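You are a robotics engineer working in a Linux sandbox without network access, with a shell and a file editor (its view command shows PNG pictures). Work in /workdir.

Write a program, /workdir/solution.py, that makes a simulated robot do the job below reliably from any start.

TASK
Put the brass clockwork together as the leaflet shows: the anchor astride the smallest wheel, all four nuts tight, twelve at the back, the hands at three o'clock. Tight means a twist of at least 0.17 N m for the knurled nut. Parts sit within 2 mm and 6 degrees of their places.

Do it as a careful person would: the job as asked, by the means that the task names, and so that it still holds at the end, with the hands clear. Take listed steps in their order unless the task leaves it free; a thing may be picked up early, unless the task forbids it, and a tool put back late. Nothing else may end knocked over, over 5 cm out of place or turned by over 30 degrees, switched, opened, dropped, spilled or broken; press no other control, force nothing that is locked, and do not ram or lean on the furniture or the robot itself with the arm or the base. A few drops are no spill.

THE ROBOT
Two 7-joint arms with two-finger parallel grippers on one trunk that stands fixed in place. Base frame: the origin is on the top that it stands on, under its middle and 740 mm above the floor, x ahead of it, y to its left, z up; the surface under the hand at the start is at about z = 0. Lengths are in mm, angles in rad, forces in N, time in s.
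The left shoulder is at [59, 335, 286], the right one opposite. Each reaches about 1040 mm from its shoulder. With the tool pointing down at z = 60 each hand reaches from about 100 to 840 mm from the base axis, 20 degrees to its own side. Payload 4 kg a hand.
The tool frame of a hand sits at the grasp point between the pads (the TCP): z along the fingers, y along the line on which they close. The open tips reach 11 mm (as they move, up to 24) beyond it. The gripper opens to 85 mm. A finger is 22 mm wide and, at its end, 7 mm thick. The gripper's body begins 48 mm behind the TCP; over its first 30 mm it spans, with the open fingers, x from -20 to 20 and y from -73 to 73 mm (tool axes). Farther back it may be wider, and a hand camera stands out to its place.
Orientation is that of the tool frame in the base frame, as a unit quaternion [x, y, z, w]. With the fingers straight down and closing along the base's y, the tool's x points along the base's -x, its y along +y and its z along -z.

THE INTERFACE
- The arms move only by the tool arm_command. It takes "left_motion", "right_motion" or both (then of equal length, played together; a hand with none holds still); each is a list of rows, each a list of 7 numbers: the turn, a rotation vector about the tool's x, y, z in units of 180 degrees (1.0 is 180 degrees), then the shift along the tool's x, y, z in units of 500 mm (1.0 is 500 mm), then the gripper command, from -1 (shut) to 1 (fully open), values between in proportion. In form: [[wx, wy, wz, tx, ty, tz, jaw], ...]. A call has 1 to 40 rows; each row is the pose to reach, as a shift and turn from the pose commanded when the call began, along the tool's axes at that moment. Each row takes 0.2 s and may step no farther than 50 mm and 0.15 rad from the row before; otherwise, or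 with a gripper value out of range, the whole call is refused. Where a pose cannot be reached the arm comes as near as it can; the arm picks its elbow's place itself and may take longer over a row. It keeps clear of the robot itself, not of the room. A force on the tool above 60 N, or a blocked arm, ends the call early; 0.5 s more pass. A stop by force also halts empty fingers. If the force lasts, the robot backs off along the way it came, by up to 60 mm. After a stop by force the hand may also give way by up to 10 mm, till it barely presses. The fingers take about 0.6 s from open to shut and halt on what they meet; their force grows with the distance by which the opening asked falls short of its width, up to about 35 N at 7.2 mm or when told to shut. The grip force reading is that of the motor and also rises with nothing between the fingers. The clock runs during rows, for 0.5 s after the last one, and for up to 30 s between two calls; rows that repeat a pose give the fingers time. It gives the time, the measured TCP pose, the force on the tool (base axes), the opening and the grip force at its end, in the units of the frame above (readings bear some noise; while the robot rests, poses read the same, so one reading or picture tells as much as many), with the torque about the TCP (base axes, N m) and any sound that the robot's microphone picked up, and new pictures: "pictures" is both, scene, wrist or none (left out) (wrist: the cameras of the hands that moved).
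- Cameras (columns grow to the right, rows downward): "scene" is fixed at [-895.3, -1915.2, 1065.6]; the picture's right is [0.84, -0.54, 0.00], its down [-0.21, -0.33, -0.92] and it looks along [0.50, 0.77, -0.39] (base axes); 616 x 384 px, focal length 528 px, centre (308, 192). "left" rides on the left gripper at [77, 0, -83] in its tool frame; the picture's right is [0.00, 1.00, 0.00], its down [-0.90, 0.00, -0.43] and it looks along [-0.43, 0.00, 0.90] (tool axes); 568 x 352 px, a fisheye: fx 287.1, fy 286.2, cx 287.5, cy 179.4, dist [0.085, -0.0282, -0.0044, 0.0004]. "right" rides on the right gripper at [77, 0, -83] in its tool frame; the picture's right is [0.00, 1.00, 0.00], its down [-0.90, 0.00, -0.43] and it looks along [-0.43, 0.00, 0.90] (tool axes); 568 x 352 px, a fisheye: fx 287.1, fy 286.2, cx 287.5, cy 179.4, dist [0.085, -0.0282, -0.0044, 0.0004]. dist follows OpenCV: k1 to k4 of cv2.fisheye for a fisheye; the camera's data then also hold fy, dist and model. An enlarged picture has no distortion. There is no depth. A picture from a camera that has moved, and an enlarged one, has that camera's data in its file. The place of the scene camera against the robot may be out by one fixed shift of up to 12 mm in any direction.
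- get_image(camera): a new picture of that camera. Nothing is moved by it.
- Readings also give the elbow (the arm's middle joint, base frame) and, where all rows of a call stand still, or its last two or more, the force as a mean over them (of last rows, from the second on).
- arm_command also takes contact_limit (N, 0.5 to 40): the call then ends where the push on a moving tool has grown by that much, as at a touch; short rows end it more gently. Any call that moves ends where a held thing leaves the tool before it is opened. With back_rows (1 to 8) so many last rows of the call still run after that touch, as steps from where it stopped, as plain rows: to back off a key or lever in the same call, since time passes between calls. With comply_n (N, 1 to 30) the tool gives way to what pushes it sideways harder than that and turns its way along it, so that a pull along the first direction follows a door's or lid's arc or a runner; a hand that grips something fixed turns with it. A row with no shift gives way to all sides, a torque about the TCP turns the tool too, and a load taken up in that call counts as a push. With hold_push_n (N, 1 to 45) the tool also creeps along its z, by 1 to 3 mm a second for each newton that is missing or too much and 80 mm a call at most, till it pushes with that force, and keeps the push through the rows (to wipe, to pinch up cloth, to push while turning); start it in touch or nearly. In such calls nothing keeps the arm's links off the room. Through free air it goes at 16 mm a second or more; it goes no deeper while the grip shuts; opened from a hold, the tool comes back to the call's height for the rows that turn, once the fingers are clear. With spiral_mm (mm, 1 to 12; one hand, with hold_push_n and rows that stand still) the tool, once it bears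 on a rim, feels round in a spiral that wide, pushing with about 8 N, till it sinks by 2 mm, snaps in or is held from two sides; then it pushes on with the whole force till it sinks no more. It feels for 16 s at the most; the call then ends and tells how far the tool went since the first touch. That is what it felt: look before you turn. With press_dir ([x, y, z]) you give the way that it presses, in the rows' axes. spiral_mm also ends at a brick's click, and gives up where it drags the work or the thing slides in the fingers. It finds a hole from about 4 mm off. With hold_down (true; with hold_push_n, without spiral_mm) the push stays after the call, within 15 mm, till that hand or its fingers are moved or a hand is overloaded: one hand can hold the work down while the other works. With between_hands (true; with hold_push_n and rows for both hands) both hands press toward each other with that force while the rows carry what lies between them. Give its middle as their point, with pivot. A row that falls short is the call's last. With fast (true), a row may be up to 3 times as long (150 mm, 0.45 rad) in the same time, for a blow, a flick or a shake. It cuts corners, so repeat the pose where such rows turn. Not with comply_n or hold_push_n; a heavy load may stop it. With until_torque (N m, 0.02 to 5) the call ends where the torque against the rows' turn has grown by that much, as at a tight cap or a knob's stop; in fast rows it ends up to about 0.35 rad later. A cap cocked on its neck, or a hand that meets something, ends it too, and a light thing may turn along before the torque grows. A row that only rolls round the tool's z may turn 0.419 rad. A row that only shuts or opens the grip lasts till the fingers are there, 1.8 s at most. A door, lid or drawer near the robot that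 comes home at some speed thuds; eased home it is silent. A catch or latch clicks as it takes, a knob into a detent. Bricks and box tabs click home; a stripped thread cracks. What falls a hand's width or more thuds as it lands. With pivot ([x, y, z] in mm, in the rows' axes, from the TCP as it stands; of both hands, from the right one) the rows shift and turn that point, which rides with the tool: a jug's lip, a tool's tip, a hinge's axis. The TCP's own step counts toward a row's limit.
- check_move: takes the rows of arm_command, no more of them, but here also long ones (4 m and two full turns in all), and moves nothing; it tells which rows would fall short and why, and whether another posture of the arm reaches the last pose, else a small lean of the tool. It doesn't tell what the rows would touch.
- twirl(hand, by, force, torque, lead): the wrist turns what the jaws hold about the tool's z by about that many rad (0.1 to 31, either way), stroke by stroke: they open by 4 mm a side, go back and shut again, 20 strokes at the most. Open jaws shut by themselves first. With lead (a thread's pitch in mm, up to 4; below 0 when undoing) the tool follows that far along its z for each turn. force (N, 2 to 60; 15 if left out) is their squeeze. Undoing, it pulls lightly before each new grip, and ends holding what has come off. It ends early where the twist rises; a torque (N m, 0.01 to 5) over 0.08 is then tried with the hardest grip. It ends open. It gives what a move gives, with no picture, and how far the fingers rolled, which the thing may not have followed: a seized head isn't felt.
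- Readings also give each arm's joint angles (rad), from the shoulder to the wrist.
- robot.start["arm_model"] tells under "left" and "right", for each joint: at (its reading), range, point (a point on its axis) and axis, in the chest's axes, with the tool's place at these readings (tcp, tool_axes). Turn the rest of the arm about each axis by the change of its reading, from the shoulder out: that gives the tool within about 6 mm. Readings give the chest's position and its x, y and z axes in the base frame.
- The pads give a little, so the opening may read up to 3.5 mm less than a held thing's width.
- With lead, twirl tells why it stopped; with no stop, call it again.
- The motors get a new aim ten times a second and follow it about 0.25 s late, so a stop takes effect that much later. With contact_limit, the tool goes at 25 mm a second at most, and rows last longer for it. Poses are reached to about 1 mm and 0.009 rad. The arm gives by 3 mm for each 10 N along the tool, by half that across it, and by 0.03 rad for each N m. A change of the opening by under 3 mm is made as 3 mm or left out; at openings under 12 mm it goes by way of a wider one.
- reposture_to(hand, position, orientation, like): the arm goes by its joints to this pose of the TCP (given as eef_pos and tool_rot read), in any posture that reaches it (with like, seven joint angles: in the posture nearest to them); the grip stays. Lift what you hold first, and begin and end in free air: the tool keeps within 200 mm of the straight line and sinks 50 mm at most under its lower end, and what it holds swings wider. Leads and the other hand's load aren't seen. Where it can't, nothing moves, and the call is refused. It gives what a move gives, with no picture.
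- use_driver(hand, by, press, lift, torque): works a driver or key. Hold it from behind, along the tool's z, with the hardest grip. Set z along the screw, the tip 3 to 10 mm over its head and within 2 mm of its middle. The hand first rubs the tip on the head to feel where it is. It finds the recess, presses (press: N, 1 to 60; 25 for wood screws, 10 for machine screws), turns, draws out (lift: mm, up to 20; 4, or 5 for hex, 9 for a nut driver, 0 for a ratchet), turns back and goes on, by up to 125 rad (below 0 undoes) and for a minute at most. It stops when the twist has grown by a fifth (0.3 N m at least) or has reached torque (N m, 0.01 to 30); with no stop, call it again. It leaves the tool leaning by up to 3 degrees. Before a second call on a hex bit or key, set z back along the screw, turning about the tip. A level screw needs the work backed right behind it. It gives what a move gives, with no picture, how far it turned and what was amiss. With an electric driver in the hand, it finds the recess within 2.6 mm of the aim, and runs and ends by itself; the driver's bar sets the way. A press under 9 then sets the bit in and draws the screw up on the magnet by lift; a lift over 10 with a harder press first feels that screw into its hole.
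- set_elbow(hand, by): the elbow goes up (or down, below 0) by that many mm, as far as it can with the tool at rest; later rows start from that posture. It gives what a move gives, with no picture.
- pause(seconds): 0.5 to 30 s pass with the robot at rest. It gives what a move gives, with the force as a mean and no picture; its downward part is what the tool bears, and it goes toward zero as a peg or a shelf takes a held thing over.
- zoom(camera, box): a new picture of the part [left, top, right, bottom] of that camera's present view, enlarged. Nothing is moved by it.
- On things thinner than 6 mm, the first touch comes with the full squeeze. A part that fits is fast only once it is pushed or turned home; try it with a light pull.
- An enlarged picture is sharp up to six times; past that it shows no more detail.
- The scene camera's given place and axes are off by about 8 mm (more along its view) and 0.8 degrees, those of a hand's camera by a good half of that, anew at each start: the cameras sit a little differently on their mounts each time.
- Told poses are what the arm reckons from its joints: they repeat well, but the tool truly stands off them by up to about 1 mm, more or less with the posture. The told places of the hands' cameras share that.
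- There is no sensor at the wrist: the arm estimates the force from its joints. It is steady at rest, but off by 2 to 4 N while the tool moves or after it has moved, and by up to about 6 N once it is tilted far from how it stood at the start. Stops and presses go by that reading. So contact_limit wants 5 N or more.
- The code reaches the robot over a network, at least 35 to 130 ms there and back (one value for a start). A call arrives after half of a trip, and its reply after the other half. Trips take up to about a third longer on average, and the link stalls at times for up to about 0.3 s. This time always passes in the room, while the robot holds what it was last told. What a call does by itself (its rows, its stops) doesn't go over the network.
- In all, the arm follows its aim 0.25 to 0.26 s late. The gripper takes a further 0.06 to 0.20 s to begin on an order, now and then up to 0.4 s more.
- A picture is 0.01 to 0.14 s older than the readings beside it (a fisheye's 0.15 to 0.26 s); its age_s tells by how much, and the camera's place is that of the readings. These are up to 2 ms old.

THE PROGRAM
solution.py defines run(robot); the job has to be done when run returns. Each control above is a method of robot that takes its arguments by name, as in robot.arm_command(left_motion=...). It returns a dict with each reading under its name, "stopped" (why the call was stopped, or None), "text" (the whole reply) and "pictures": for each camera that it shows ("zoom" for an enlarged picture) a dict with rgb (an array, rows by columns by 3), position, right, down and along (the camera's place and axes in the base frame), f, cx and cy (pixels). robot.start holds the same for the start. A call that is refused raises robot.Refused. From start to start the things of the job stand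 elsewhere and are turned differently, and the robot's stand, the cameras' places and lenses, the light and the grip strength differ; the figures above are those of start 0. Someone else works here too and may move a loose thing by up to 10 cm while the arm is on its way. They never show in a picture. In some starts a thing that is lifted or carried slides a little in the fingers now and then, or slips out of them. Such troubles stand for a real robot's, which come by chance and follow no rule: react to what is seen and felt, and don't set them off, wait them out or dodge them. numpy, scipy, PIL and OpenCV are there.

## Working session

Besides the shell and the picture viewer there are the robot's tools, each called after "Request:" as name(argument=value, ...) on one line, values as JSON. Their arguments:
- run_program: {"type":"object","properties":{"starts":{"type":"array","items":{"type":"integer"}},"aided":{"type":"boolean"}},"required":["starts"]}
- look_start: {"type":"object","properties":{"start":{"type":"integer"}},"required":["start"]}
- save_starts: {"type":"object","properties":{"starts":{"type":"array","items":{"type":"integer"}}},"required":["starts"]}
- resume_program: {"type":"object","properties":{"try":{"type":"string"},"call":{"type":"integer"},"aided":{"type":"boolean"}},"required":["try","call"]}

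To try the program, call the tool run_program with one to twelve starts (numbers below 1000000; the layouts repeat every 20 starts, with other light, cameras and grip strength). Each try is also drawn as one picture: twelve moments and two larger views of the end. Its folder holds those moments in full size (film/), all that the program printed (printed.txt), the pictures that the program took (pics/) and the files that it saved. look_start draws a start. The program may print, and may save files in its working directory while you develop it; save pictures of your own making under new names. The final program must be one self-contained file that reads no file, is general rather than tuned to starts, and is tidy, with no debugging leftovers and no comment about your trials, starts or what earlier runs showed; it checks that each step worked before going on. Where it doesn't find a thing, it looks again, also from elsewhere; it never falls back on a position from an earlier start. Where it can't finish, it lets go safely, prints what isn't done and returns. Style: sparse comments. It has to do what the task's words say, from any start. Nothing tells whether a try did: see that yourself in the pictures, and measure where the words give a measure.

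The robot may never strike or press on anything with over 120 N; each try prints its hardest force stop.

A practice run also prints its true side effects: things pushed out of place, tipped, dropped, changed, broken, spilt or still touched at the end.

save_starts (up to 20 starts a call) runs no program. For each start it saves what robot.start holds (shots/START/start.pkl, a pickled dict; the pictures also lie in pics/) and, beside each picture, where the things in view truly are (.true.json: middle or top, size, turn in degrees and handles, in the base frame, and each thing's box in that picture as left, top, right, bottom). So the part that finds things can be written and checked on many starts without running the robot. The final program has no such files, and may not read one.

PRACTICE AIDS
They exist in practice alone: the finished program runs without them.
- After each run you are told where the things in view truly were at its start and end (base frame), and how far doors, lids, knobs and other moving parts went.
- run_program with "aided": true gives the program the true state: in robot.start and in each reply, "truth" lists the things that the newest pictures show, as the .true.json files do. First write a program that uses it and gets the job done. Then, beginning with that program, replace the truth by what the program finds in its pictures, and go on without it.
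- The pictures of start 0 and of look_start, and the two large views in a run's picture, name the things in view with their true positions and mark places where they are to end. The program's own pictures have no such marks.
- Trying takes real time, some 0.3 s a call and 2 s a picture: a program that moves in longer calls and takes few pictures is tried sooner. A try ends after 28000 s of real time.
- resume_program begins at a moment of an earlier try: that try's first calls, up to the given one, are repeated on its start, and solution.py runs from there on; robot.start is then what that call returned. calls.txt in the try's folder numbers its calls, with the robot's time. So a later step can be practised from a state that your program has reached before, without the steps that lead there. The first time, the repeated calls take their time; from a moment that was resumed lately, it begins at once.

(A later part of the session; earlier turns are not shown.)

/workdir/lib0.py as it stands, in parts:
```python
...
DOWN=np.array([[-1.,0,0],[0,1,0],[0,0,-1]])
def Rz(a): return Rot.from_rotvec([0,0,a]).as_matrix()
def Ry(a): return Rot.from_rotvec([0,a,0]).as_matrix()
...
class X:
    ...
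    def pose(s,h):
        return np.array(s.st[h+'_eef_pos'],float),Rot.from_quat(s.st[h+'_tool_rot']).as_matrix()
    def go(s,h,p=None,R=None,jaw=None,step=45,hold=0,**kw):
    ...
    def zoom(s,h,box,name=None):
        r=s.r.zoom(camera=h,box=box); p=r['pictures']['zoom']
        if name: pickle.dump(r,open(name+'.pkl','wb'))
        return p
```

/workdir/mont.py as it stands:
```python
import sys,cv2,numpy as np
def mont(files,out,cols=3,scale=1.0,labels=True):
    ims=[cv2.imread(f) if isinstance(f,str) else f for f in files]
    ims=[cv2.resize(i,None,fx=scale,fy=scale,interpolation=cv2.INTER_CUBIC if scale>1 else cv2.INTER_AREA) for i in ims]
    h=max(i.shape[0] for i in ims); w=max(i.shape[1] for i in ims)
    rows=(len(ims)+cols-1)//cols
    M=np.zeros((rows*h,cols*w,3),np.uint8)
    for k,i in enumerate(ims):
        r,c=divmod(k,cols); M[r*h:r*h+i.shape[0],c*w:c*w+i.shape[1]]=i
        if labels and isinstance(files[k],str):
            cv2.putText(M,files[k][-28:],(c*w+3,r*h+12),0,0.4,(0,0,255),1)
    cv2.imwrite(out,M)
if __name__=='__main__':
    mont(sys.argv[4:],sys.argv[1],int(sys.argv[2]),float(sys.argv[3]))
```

View /workdir/v/a.png

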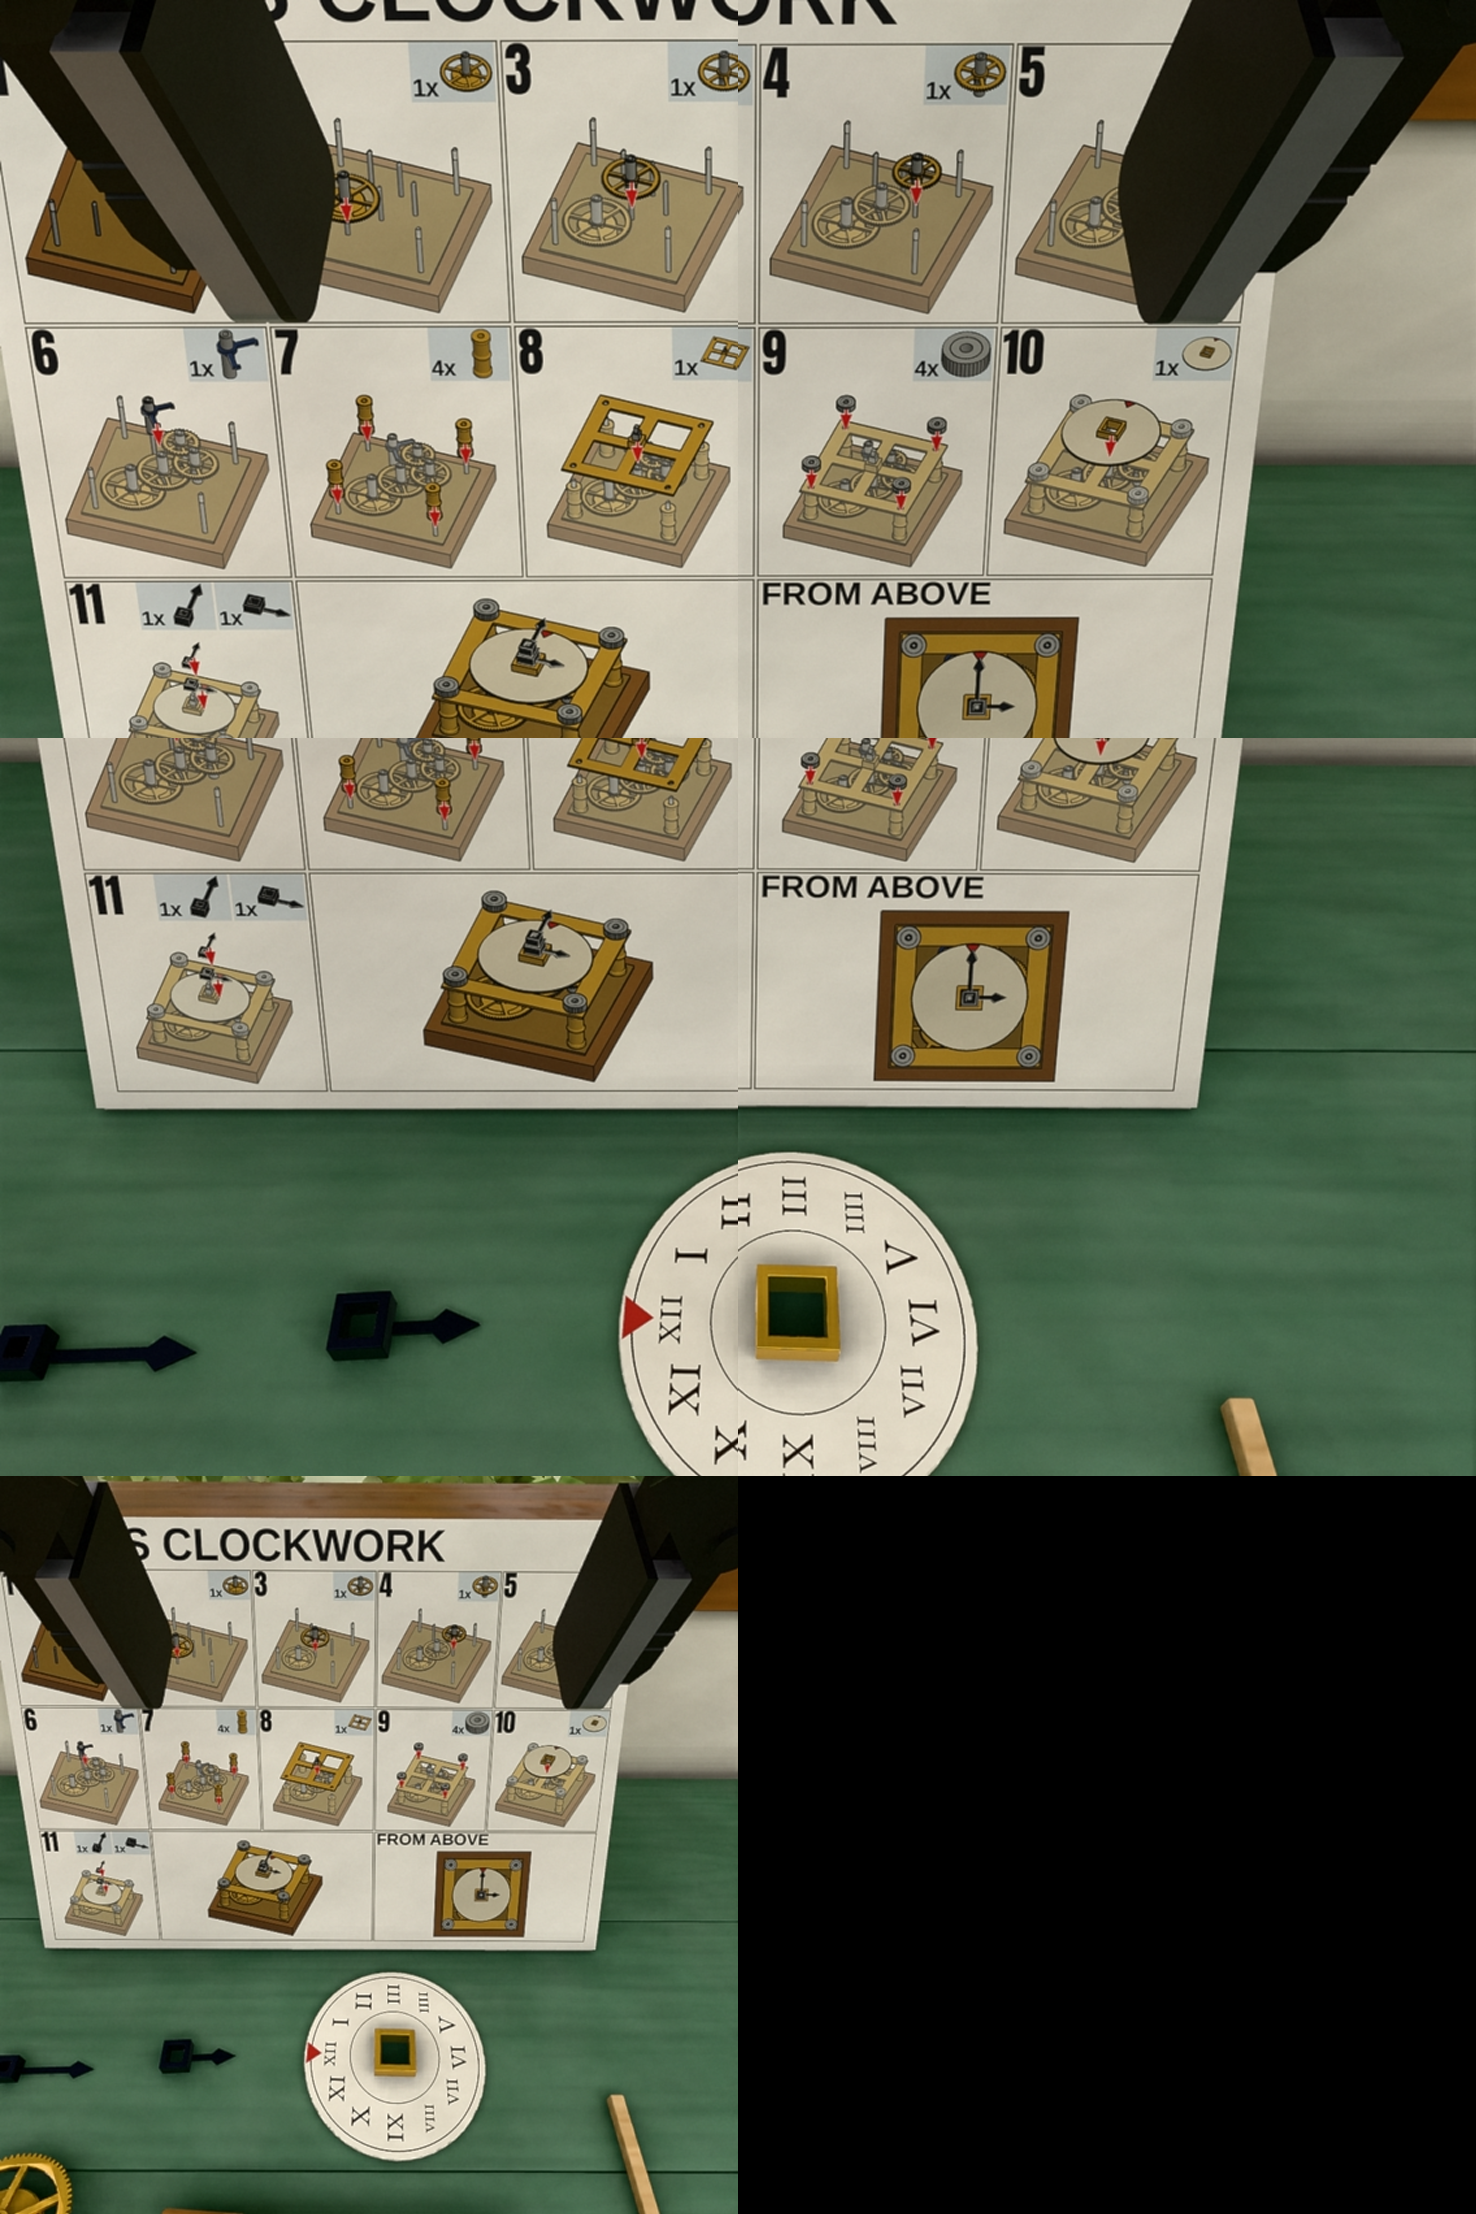

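View /workdir/runs/003_start2/film.png

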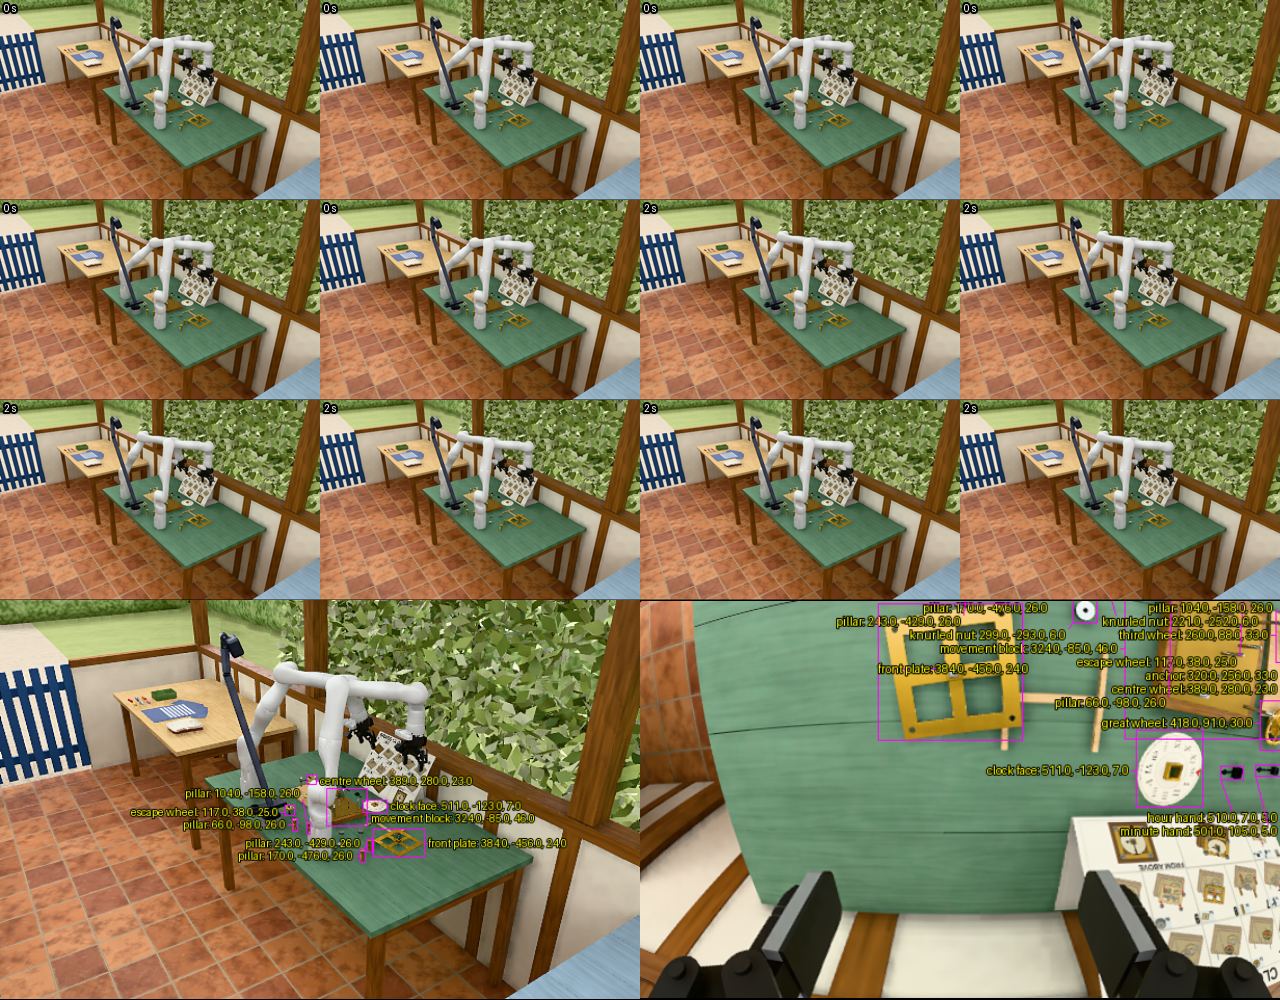

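```bash
cd /workdir; cat >> lib0.py <<'E'
def project(p,P):
    P=np.atleast_2d(np.array(P,float))-p['position']
    x,y,z=P@p['right'],P@p['down'],P@p['along']
    if 'dist' in p:
        r=np.hypot(x,y)+1e-12; th=np.arctan2(r,z); k=p['dist']
        td=th*(1+k[0]*th**2+k[1]*th**4+k[2]*th**6+k[3]*th**8)
        return np.c_[p['cx']+p['f']*td*x/r,p['cy']+p['fy']*td*y/r]
    return np.c_[p['cx']+p['f']*x/z,p['cy']+p['f']*y/z]
CAM=np.array([77.,0,-83])
def campose(target,dist,az,el,off=0.0):
    """tool pose so camera sits at dist from target, looking along azimuth az, elevation el (down, rad)"""
    d=np.array([np.cos(az)*np.cos(el),np.sin(az)*np.cos(el),-np.sin(el)])
    c=np.array(target,float)-dist*d
    tilt=(np.pi/2-el)-0.4446+off
    R=Rz(az)@Ry(-tilt)@DOWN
    return c-R@CAM,R
def zoomat(x,h,P,rad,name=None):
    p0,R=x.pose(h)
    c=p0+R@CAM
    cam=dict(position=c,right=R@[0,1,0],down=R@[-.9027,0,-.4301],along=R@[-.4301,0,.9027],f=287.1,fy=286.2,cx=287.5,cy=179.4,dist=[0.085,-0.0282,-0.0044,0.0004])
    uv=project(cam,P)[0]; r=max(47,287*rad/np.linalg.norm(np.array(P)-c))
    return x.zoom(h,[float(max(0,uv[0]-r)),float(max(0,uv[1]-r)),float(min(568,uv[0]+r)),float(min(352,uv[1]+r))],name)
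E
cat lib0.py > solution.py; cat >> solution.py <<'E'
def run(robot):
    x=X(robot)
    r=x.go('right',[300,-480,350],DOWN)
    r=x.go('left',[500,-90,330],DOWN@Ry(-0.6),pictures='wrist')
    for v in (70,140):
      for u in (170,250,330,410):
        p=x.zoom('left',[u-47,v-47,u+47,v+47])
    for u in (170,250,330,410):
        p=x.zoom('left',[u-47,210-47,u+47,210+47])
E
```

```text
(no output)
```

Request:
run_program(starts=[2])

```text
start 2: the program ran to its end; ended at 4 s after 14 calls; force stops 0; side effects: none; picture: runs/004_start2/film.png
truly, at the start (base frame, mm): movement block middle [324.0, -85.0, 46.0], turned 87.0 degrees; great wheel middle [418.0, 91.0, 30.0], turned 60.0 degrees; centre wheel middle [389.0, 280.0, 23.0], turned 19.0 degrees; third wheel middle [260.0, 88.0, 33.0], turned -90.0 degrees; escape wheel middle [117.0, 38.0, 25.0], turned -129.0 degrees; anchor middle [320.0, 256.0, 33.0], turned 28.0 degrees; pillar middle [66.0, -98.0, 26.0], turned -17.0 degrees; pillar middle [170.0, -476.0, 26.0], turned 71.0 degrees; pillar middle [243.0, -429.0, 26.0], turned 14.0 degrees; pillar middle [104.0, -158.0, 26.0], turned 12.0 degrees; front plate middle [384.0, -456.0, 24.0], turned -83.0 degrees; clock face middle [511.0, -123.0, 7.0], turned -1.0 degrees; hour hand middle [510.0, 7.0, 5.0], turned -177.0 degrees; minute hand middle [501.0, 105.0, 5.0], turned -178.0 degrees; knurled nut middle [221.0, -252.0, 6.0], turned -68.0 degrees; knurled nut middle [299.0, -293.0, 6.0], turned 77.0 degrees
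truly, at the end (base frame, mm): movement block middle [324.0, -85.0, 46.0], turned 87.0 degrees; great wheel middle [418.0, 91.0, 30.0], turned 60.0 degrees; centre wheel middle [389.0, 280.0, 23.0], turned 19.0 degrees; third wheel middle [260.0, 88.0, 33.0], turned -90.0 degrees; escape wheel middle [117.0, 38.0, 25.0], turned -129.0 degrees; anchor middle [320.0, 256.0, 33.0], turned 28.0 degrees; pillar middle [66.0, -98.0, 26.0], turned -17.0 degrees; pillar middle [170.0, -476.0, 26.0], turned 71.0 degrees; pillar middle [243.0, -429.0, 26.0], turned 14.0 degrees; pillar middle [104.0, -158.0, 26.0], turned 12.0 degrees; front plate middle [384.0, -456.0, 24.0], turned -83.0 degrees; clock face middle [511.0, -123.0, 7.0], turned -1.0 degrees; hour hand middle [510.0, 7.0, 5.0], turned -177.0 degrees; minute hand middle [501.0, 105.0, 5.0], turned -178.0 degrees; knurled nut middle [221.0, -252.0, 6.0], turned -68.0 degrees; knurled nut middle [299.0, -293.0, 6.0], turned 77.0 degrees
```

```bash
cd /workdir; python3 -c "
import cv2,glob
from mont import mont
fs=sorted(glob.glob('runs/004_start2/pics/*zoom*.png'))
ims=[cv2.rotate(cv2.imread(f),cv2.ROTATE_180) for f in fs]
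mont(ims[::-1],'v/a.png',4,0.85)
"
```

```text
(no output)
```

View /workdir/v/a.png

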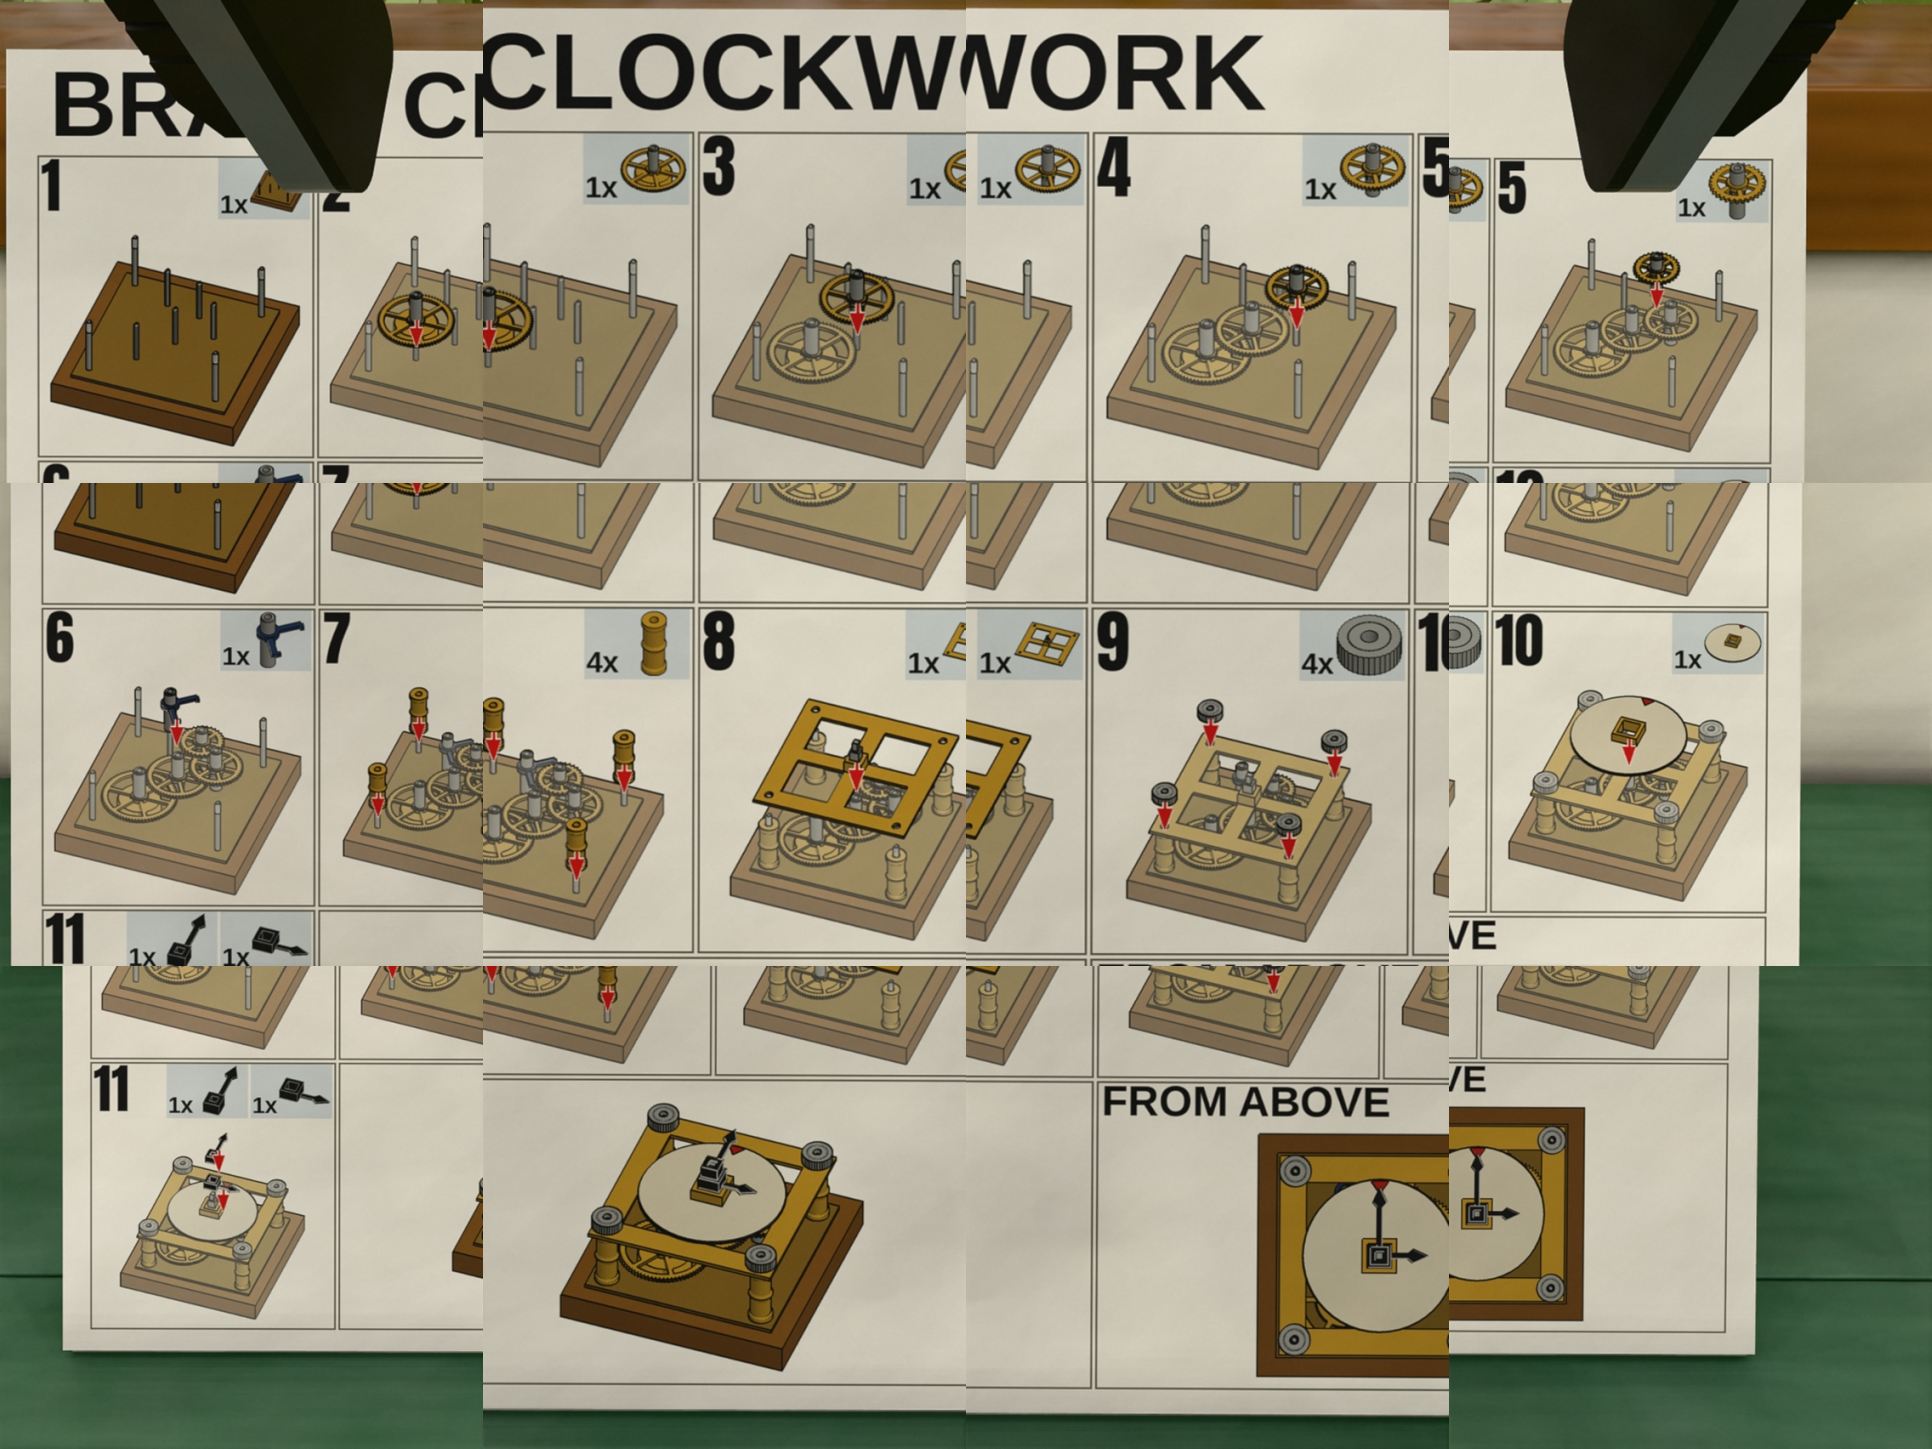

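```bash
cd /workdir; cat lib0.py > solution.py; cat >> solution.py <<'E'
def run(robot):
    x=X(robot)
    def view(h,name,P,rad,az=0,els=(90,35),d=(190,240)):
        for el,dd in zip(els,d):
            p,R=campose(P,dd,az,np.radians(el))
            r=x.go(h,p,R,hold=2)
            print(name,el,p.round(),r[h+'_eef_pos'],r['stopped'])
            zoomat(x,h,P,rad,f'{name}_{el}')
    x.go('right',[350,-400,300],DOWN)
    view('left','great',[348,183,33],45,az=-0.5)
    view('left','centre',[512,250,25],40)
    view('left','escape',[247,242,33],35,az=-1.0)
    view('left','anchor',[187,417,25],35,az=1.0,els=(90,45))
    x.go('left',[400,200,250],DOWN)
    view('left','third',[159,65,25],35,az=-1.5,els=(90,40))
    view('left','hour',[442,154,5],35,az=0,els=(90,40))
    view('left','minute',[490,221,5],35,az=0,els=(90,40))
    view('left','dial',[503,11,5],70,az=-0.8,els=(90,40),d=(210,260))
    view('left','block',[320,0,50],110,az=-0.8,els=(90,40),d=(260,300))
    x.go('left',[350,400,300],DOWN)
    view('right','plate',[477,-214,27],100,az=0.3,els=(90,30),d=(260,300))
    view('right','post',[477,-214,27],30,az=0.3,els=(90,30),d=(190,240))
    view('right','pillar',[459,-80,26],30,az=0.7,els=(90,35),d=(190,260))
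    view('right','nut',[348,-129,6],20,az=0.9,els=(90,40),d=(200,260))
    view('right','stud',[255,-65,70],20,az=1.2,els=(90,25),d=(190,240))
E
```

```text
(no output)
```

Request:
run_program(starts=[3])

```text
start 3: the program ran to its end; ended at 83 s after 59 calls; force stops 0; side effects: none; picture: runs/005_start3/film.png
truly, at the start (base frame, mm): movement block middle [320.0, 0.0, 46.0], turned -90.0 degrees; great wheel middle [348.0, 183.0, 33.0], turned -85.0 degrees; centre wheel middle [512.0, 250.0, 25.0], turned 129.0 degrees; third wheel middle [159.0, 65.0, 25.0], turned 35.0 degrees; escape wheel middle [247.0, 242.0, 33.0], turned -85.0 degrees; anchor middle [187.0, 417.0, 25.0], turned 113.0 degrees; pillar middle [221.0, -157.0, 26.0], turned -142.0 degrees; pillar middle [166.0, -50.0, 26.0], turned 8.0 degrees; pillar middle [459.0, -80.0, 26.0], turned 168.0 degrees; pillar middle [285.0, -284.0, 26.0], turned 44.0 degrees; front plate middle [477.0, -214.0, 27.0], turned -98.0 degrees; clock face middle [503.0, 11.0, 7.0], turned -88.0 degrees; hour hand middle [442.0, 154.0, 5.0], turned 102.0 degrees; minute hand middle [490.0, 221.0, 5.0], turned -77.0 degrees; knurled nut middle [348.0, -129.0, 6.0], turned 99.0 degrees; knurled nut middle [287.0, -160.0, 6.0], turned 139.0 degrees
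truly, at the end (base frame, mm): movement block middle [320.0, 0.0, 46.0], turned -90.0 degrees; great wheel middle [348.0, 183.0, 33.0], turned -85.0 degrees; centre wheel middle [512.0, 250.0, 25.0], turned 129.0 degrees; third wheel middle [159.0, 65.0, 25.0], turned 35.0 degrees; escape wheel middle [247.0, 242.0, 33.0], turned -85.0 degrees; anchor middle [187.0, 417.0, 25.0], turned 113.0 degrees; pillar middle [221.0, -157.0, 26.0], turned -142.0 degrees; pillar middle [166.0, -50.0, 26.0], turned 8.0 degrees; pillar middle [459.0, -80.0, 26.0], turned 168.0 degrees; pillar middle [285.0, -284.0, 26.0], turned 44.0 degrees; front plate middle [477.0, -214.0, 27.0], turned -98.0 degrees; clock face middle [503.0, 11.0, 7.0], turned -88.0 degrees; hour hand middle [442.0, 154.0, 5.0], turned 102.0 degrees; minute hand middle [490.0, 221.0, 5.0], turned -77.0 degrees; knurled nut middle [348.0, -129.0, 6.0], turned 99.0 degrees; knurled nut middle [287.0, -160.0, 6.0], turned 139.0 degrees
great 90 [378. 167. 115.] [377.5, 167.3, 115.1] None
great 35 [270. 226. 136.] [297.7, 210.5, 131.4] None
centre 90 [546. 250. 107.] [546.5, 248.2, 107.2] None
centre 35 [423. 250. 128.] [422.9, 250.5, 128.5] None
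escape 90 [265. 214. 115.] [266.1, 213.4, 114.3] None
escape 35 [199. 317. 136.] [233.5, 262.8, 125.8] None
anchor 90 [205. 445. 107.] [205.8, 446.1, 107.2] None
anchor 45 [150. 359. 142.] [183.9, 412.2, 120.7] None
third 90 [161.  31. 107.] [163.0, 30.7, 106.7] None
third 40 [153. 144. 136.] [156.6, 113.1, 128.3] None
hour 90 [476. 154.  87.] [475.9, 154.8, 87.1] None
hour 40 [363. 154. 116.] [362.7, 153.0, 115.5] None
minute 90 [524. 221.  87.] [523.5, 221.0, 86.5] None
minute 40 [411. 221. 116.] [410.7, 220.7, 116.6] None
dial 90 [527. -13. 107.] [527.3, -12.7, 106.3] None
dial 40 [437.  79. 129.] [437.2, 79.0, 128.4] None
block 90 [344. -24. 202.] [343.1, -24.3, 202.5] None
block 40 [233.  90. 199.] [233.4, 90.5, 199.0] None
plate 90 [ 509. -204.  179.] [509.5, -203.8, 179.5] None
plate 30 [ 334. -258.  152.] [361.8, -249.6, 155.9] None
post 90 [ 509. -204.  109.] [509.7, -203.7, 109.3] None
post 30 [ 384. -243.  122.] [398.7, -238.4, 120.6] None
pillar 90 [485. -58. 108.] [484.0, -57.1, 108.9] None
pillar 35 [ 379. -148.  141.] [378.3, -147.8, 141.4] None
nut 90 [ 369. -103.   98.] [369.6, -102.5, 97.8] None
nut 40 [ 289. -203.  130.] [300.2, -190.2, 125.3] None
stud 90 [267. -33. 152.] [266.9, -33.7, 152.0] None
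stud 25 [ 217. -163.  156.] [232.5, -123.7, 155.0] None
```

```bash
cd /workdir; ls runs/005_start3 | head -50; cat > pk.py <<'E'
import pickle,cv2,numpy as np
def load(f):
    r=pickle.load(open(f,'rb')); return list(r['pictures'].values())[0]
def bgr(p,gamma=1.0):
    im=p['rgb'][:,:,::-1].copy()
    if gamma!=1: im=(255*(im/255.)**gamma).astype(np.uint8)
    return im
E
python3 -c "
from pk import *
from mont import mont
import glob
D='runs/005_start3/'
ims=[]
for n in ['great','centre','third','escape','anchor']:
    for f in sorted(glob.glob(D+n+'_*.pkl')): ims.append(cv2.rotate(bgr(load(f),0.8),cv2.ROTATE_180))
mont(ims,'v/a.png',4,0.85)
"
```

```text
anchor_45.pkl
anchor_90.pkl
block_40.pkl
block_90.pkl
calls.txt
centre_35.pkl
centre_90.pkl
dial_40.pkl
dial_90.pkl
escape_35.pkl
escape_90.pkl
film
film.png
great_35.pkl
great_90.pkl
hour_40.pkl
hour_90.pkl
minute_40.pkl
minute_90.pkl
nut_40.pkl
nut_90.pkl
pics
pillar_35.pkl
pillar_90.pkl
plate_30.pkl
plate_90.pkl
post_30.pkl
post_90.pkl
printed.txt
solution.py
stud_25.pkl
stud_90.pkl
third_40.pkl
third_90.pkl
```

View /workdir/v/a.png

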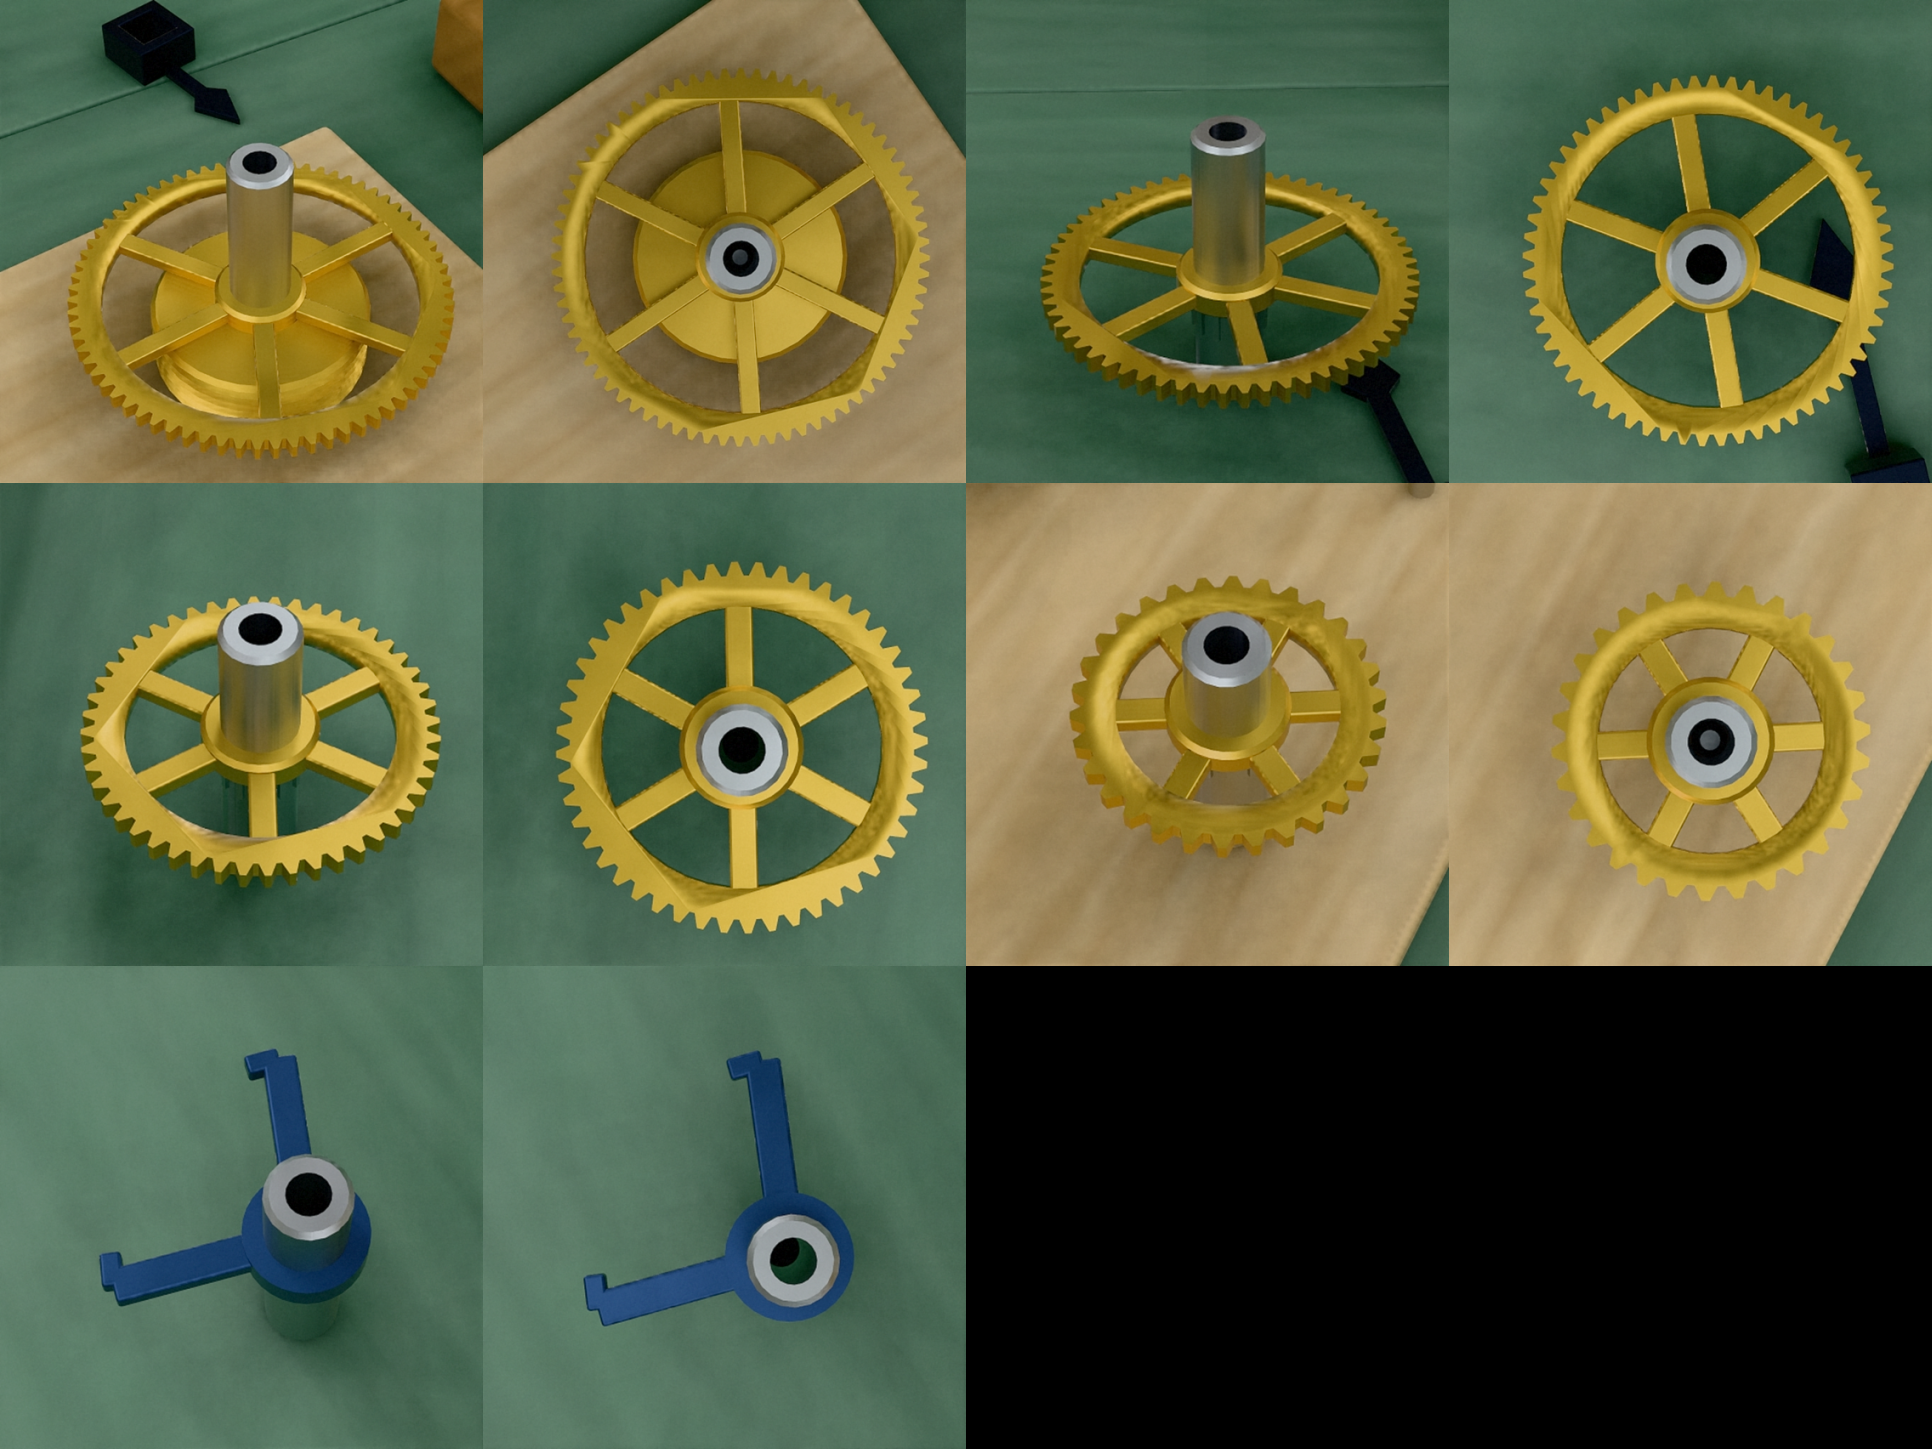

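```bash
cd /workdir; python3 -c "
from pk import *
from mont import mont
import glob
D='runs/005_start3/'
ims=[]
for n in ['hour','minute','dial','block','plate','post','pillar','nut','stud']:
    for f in sorted(glob.glob(D+n+'_*.pkl')): ims.append(cv2.rotate(bgr(load(f),0.7),cv2.ROTATE_180))
mont(ims[:8],'v/a.png',4,0.85)
mont(ims[8:],'v/b.png',4,0.85)
"
```

```text
(no output)
```

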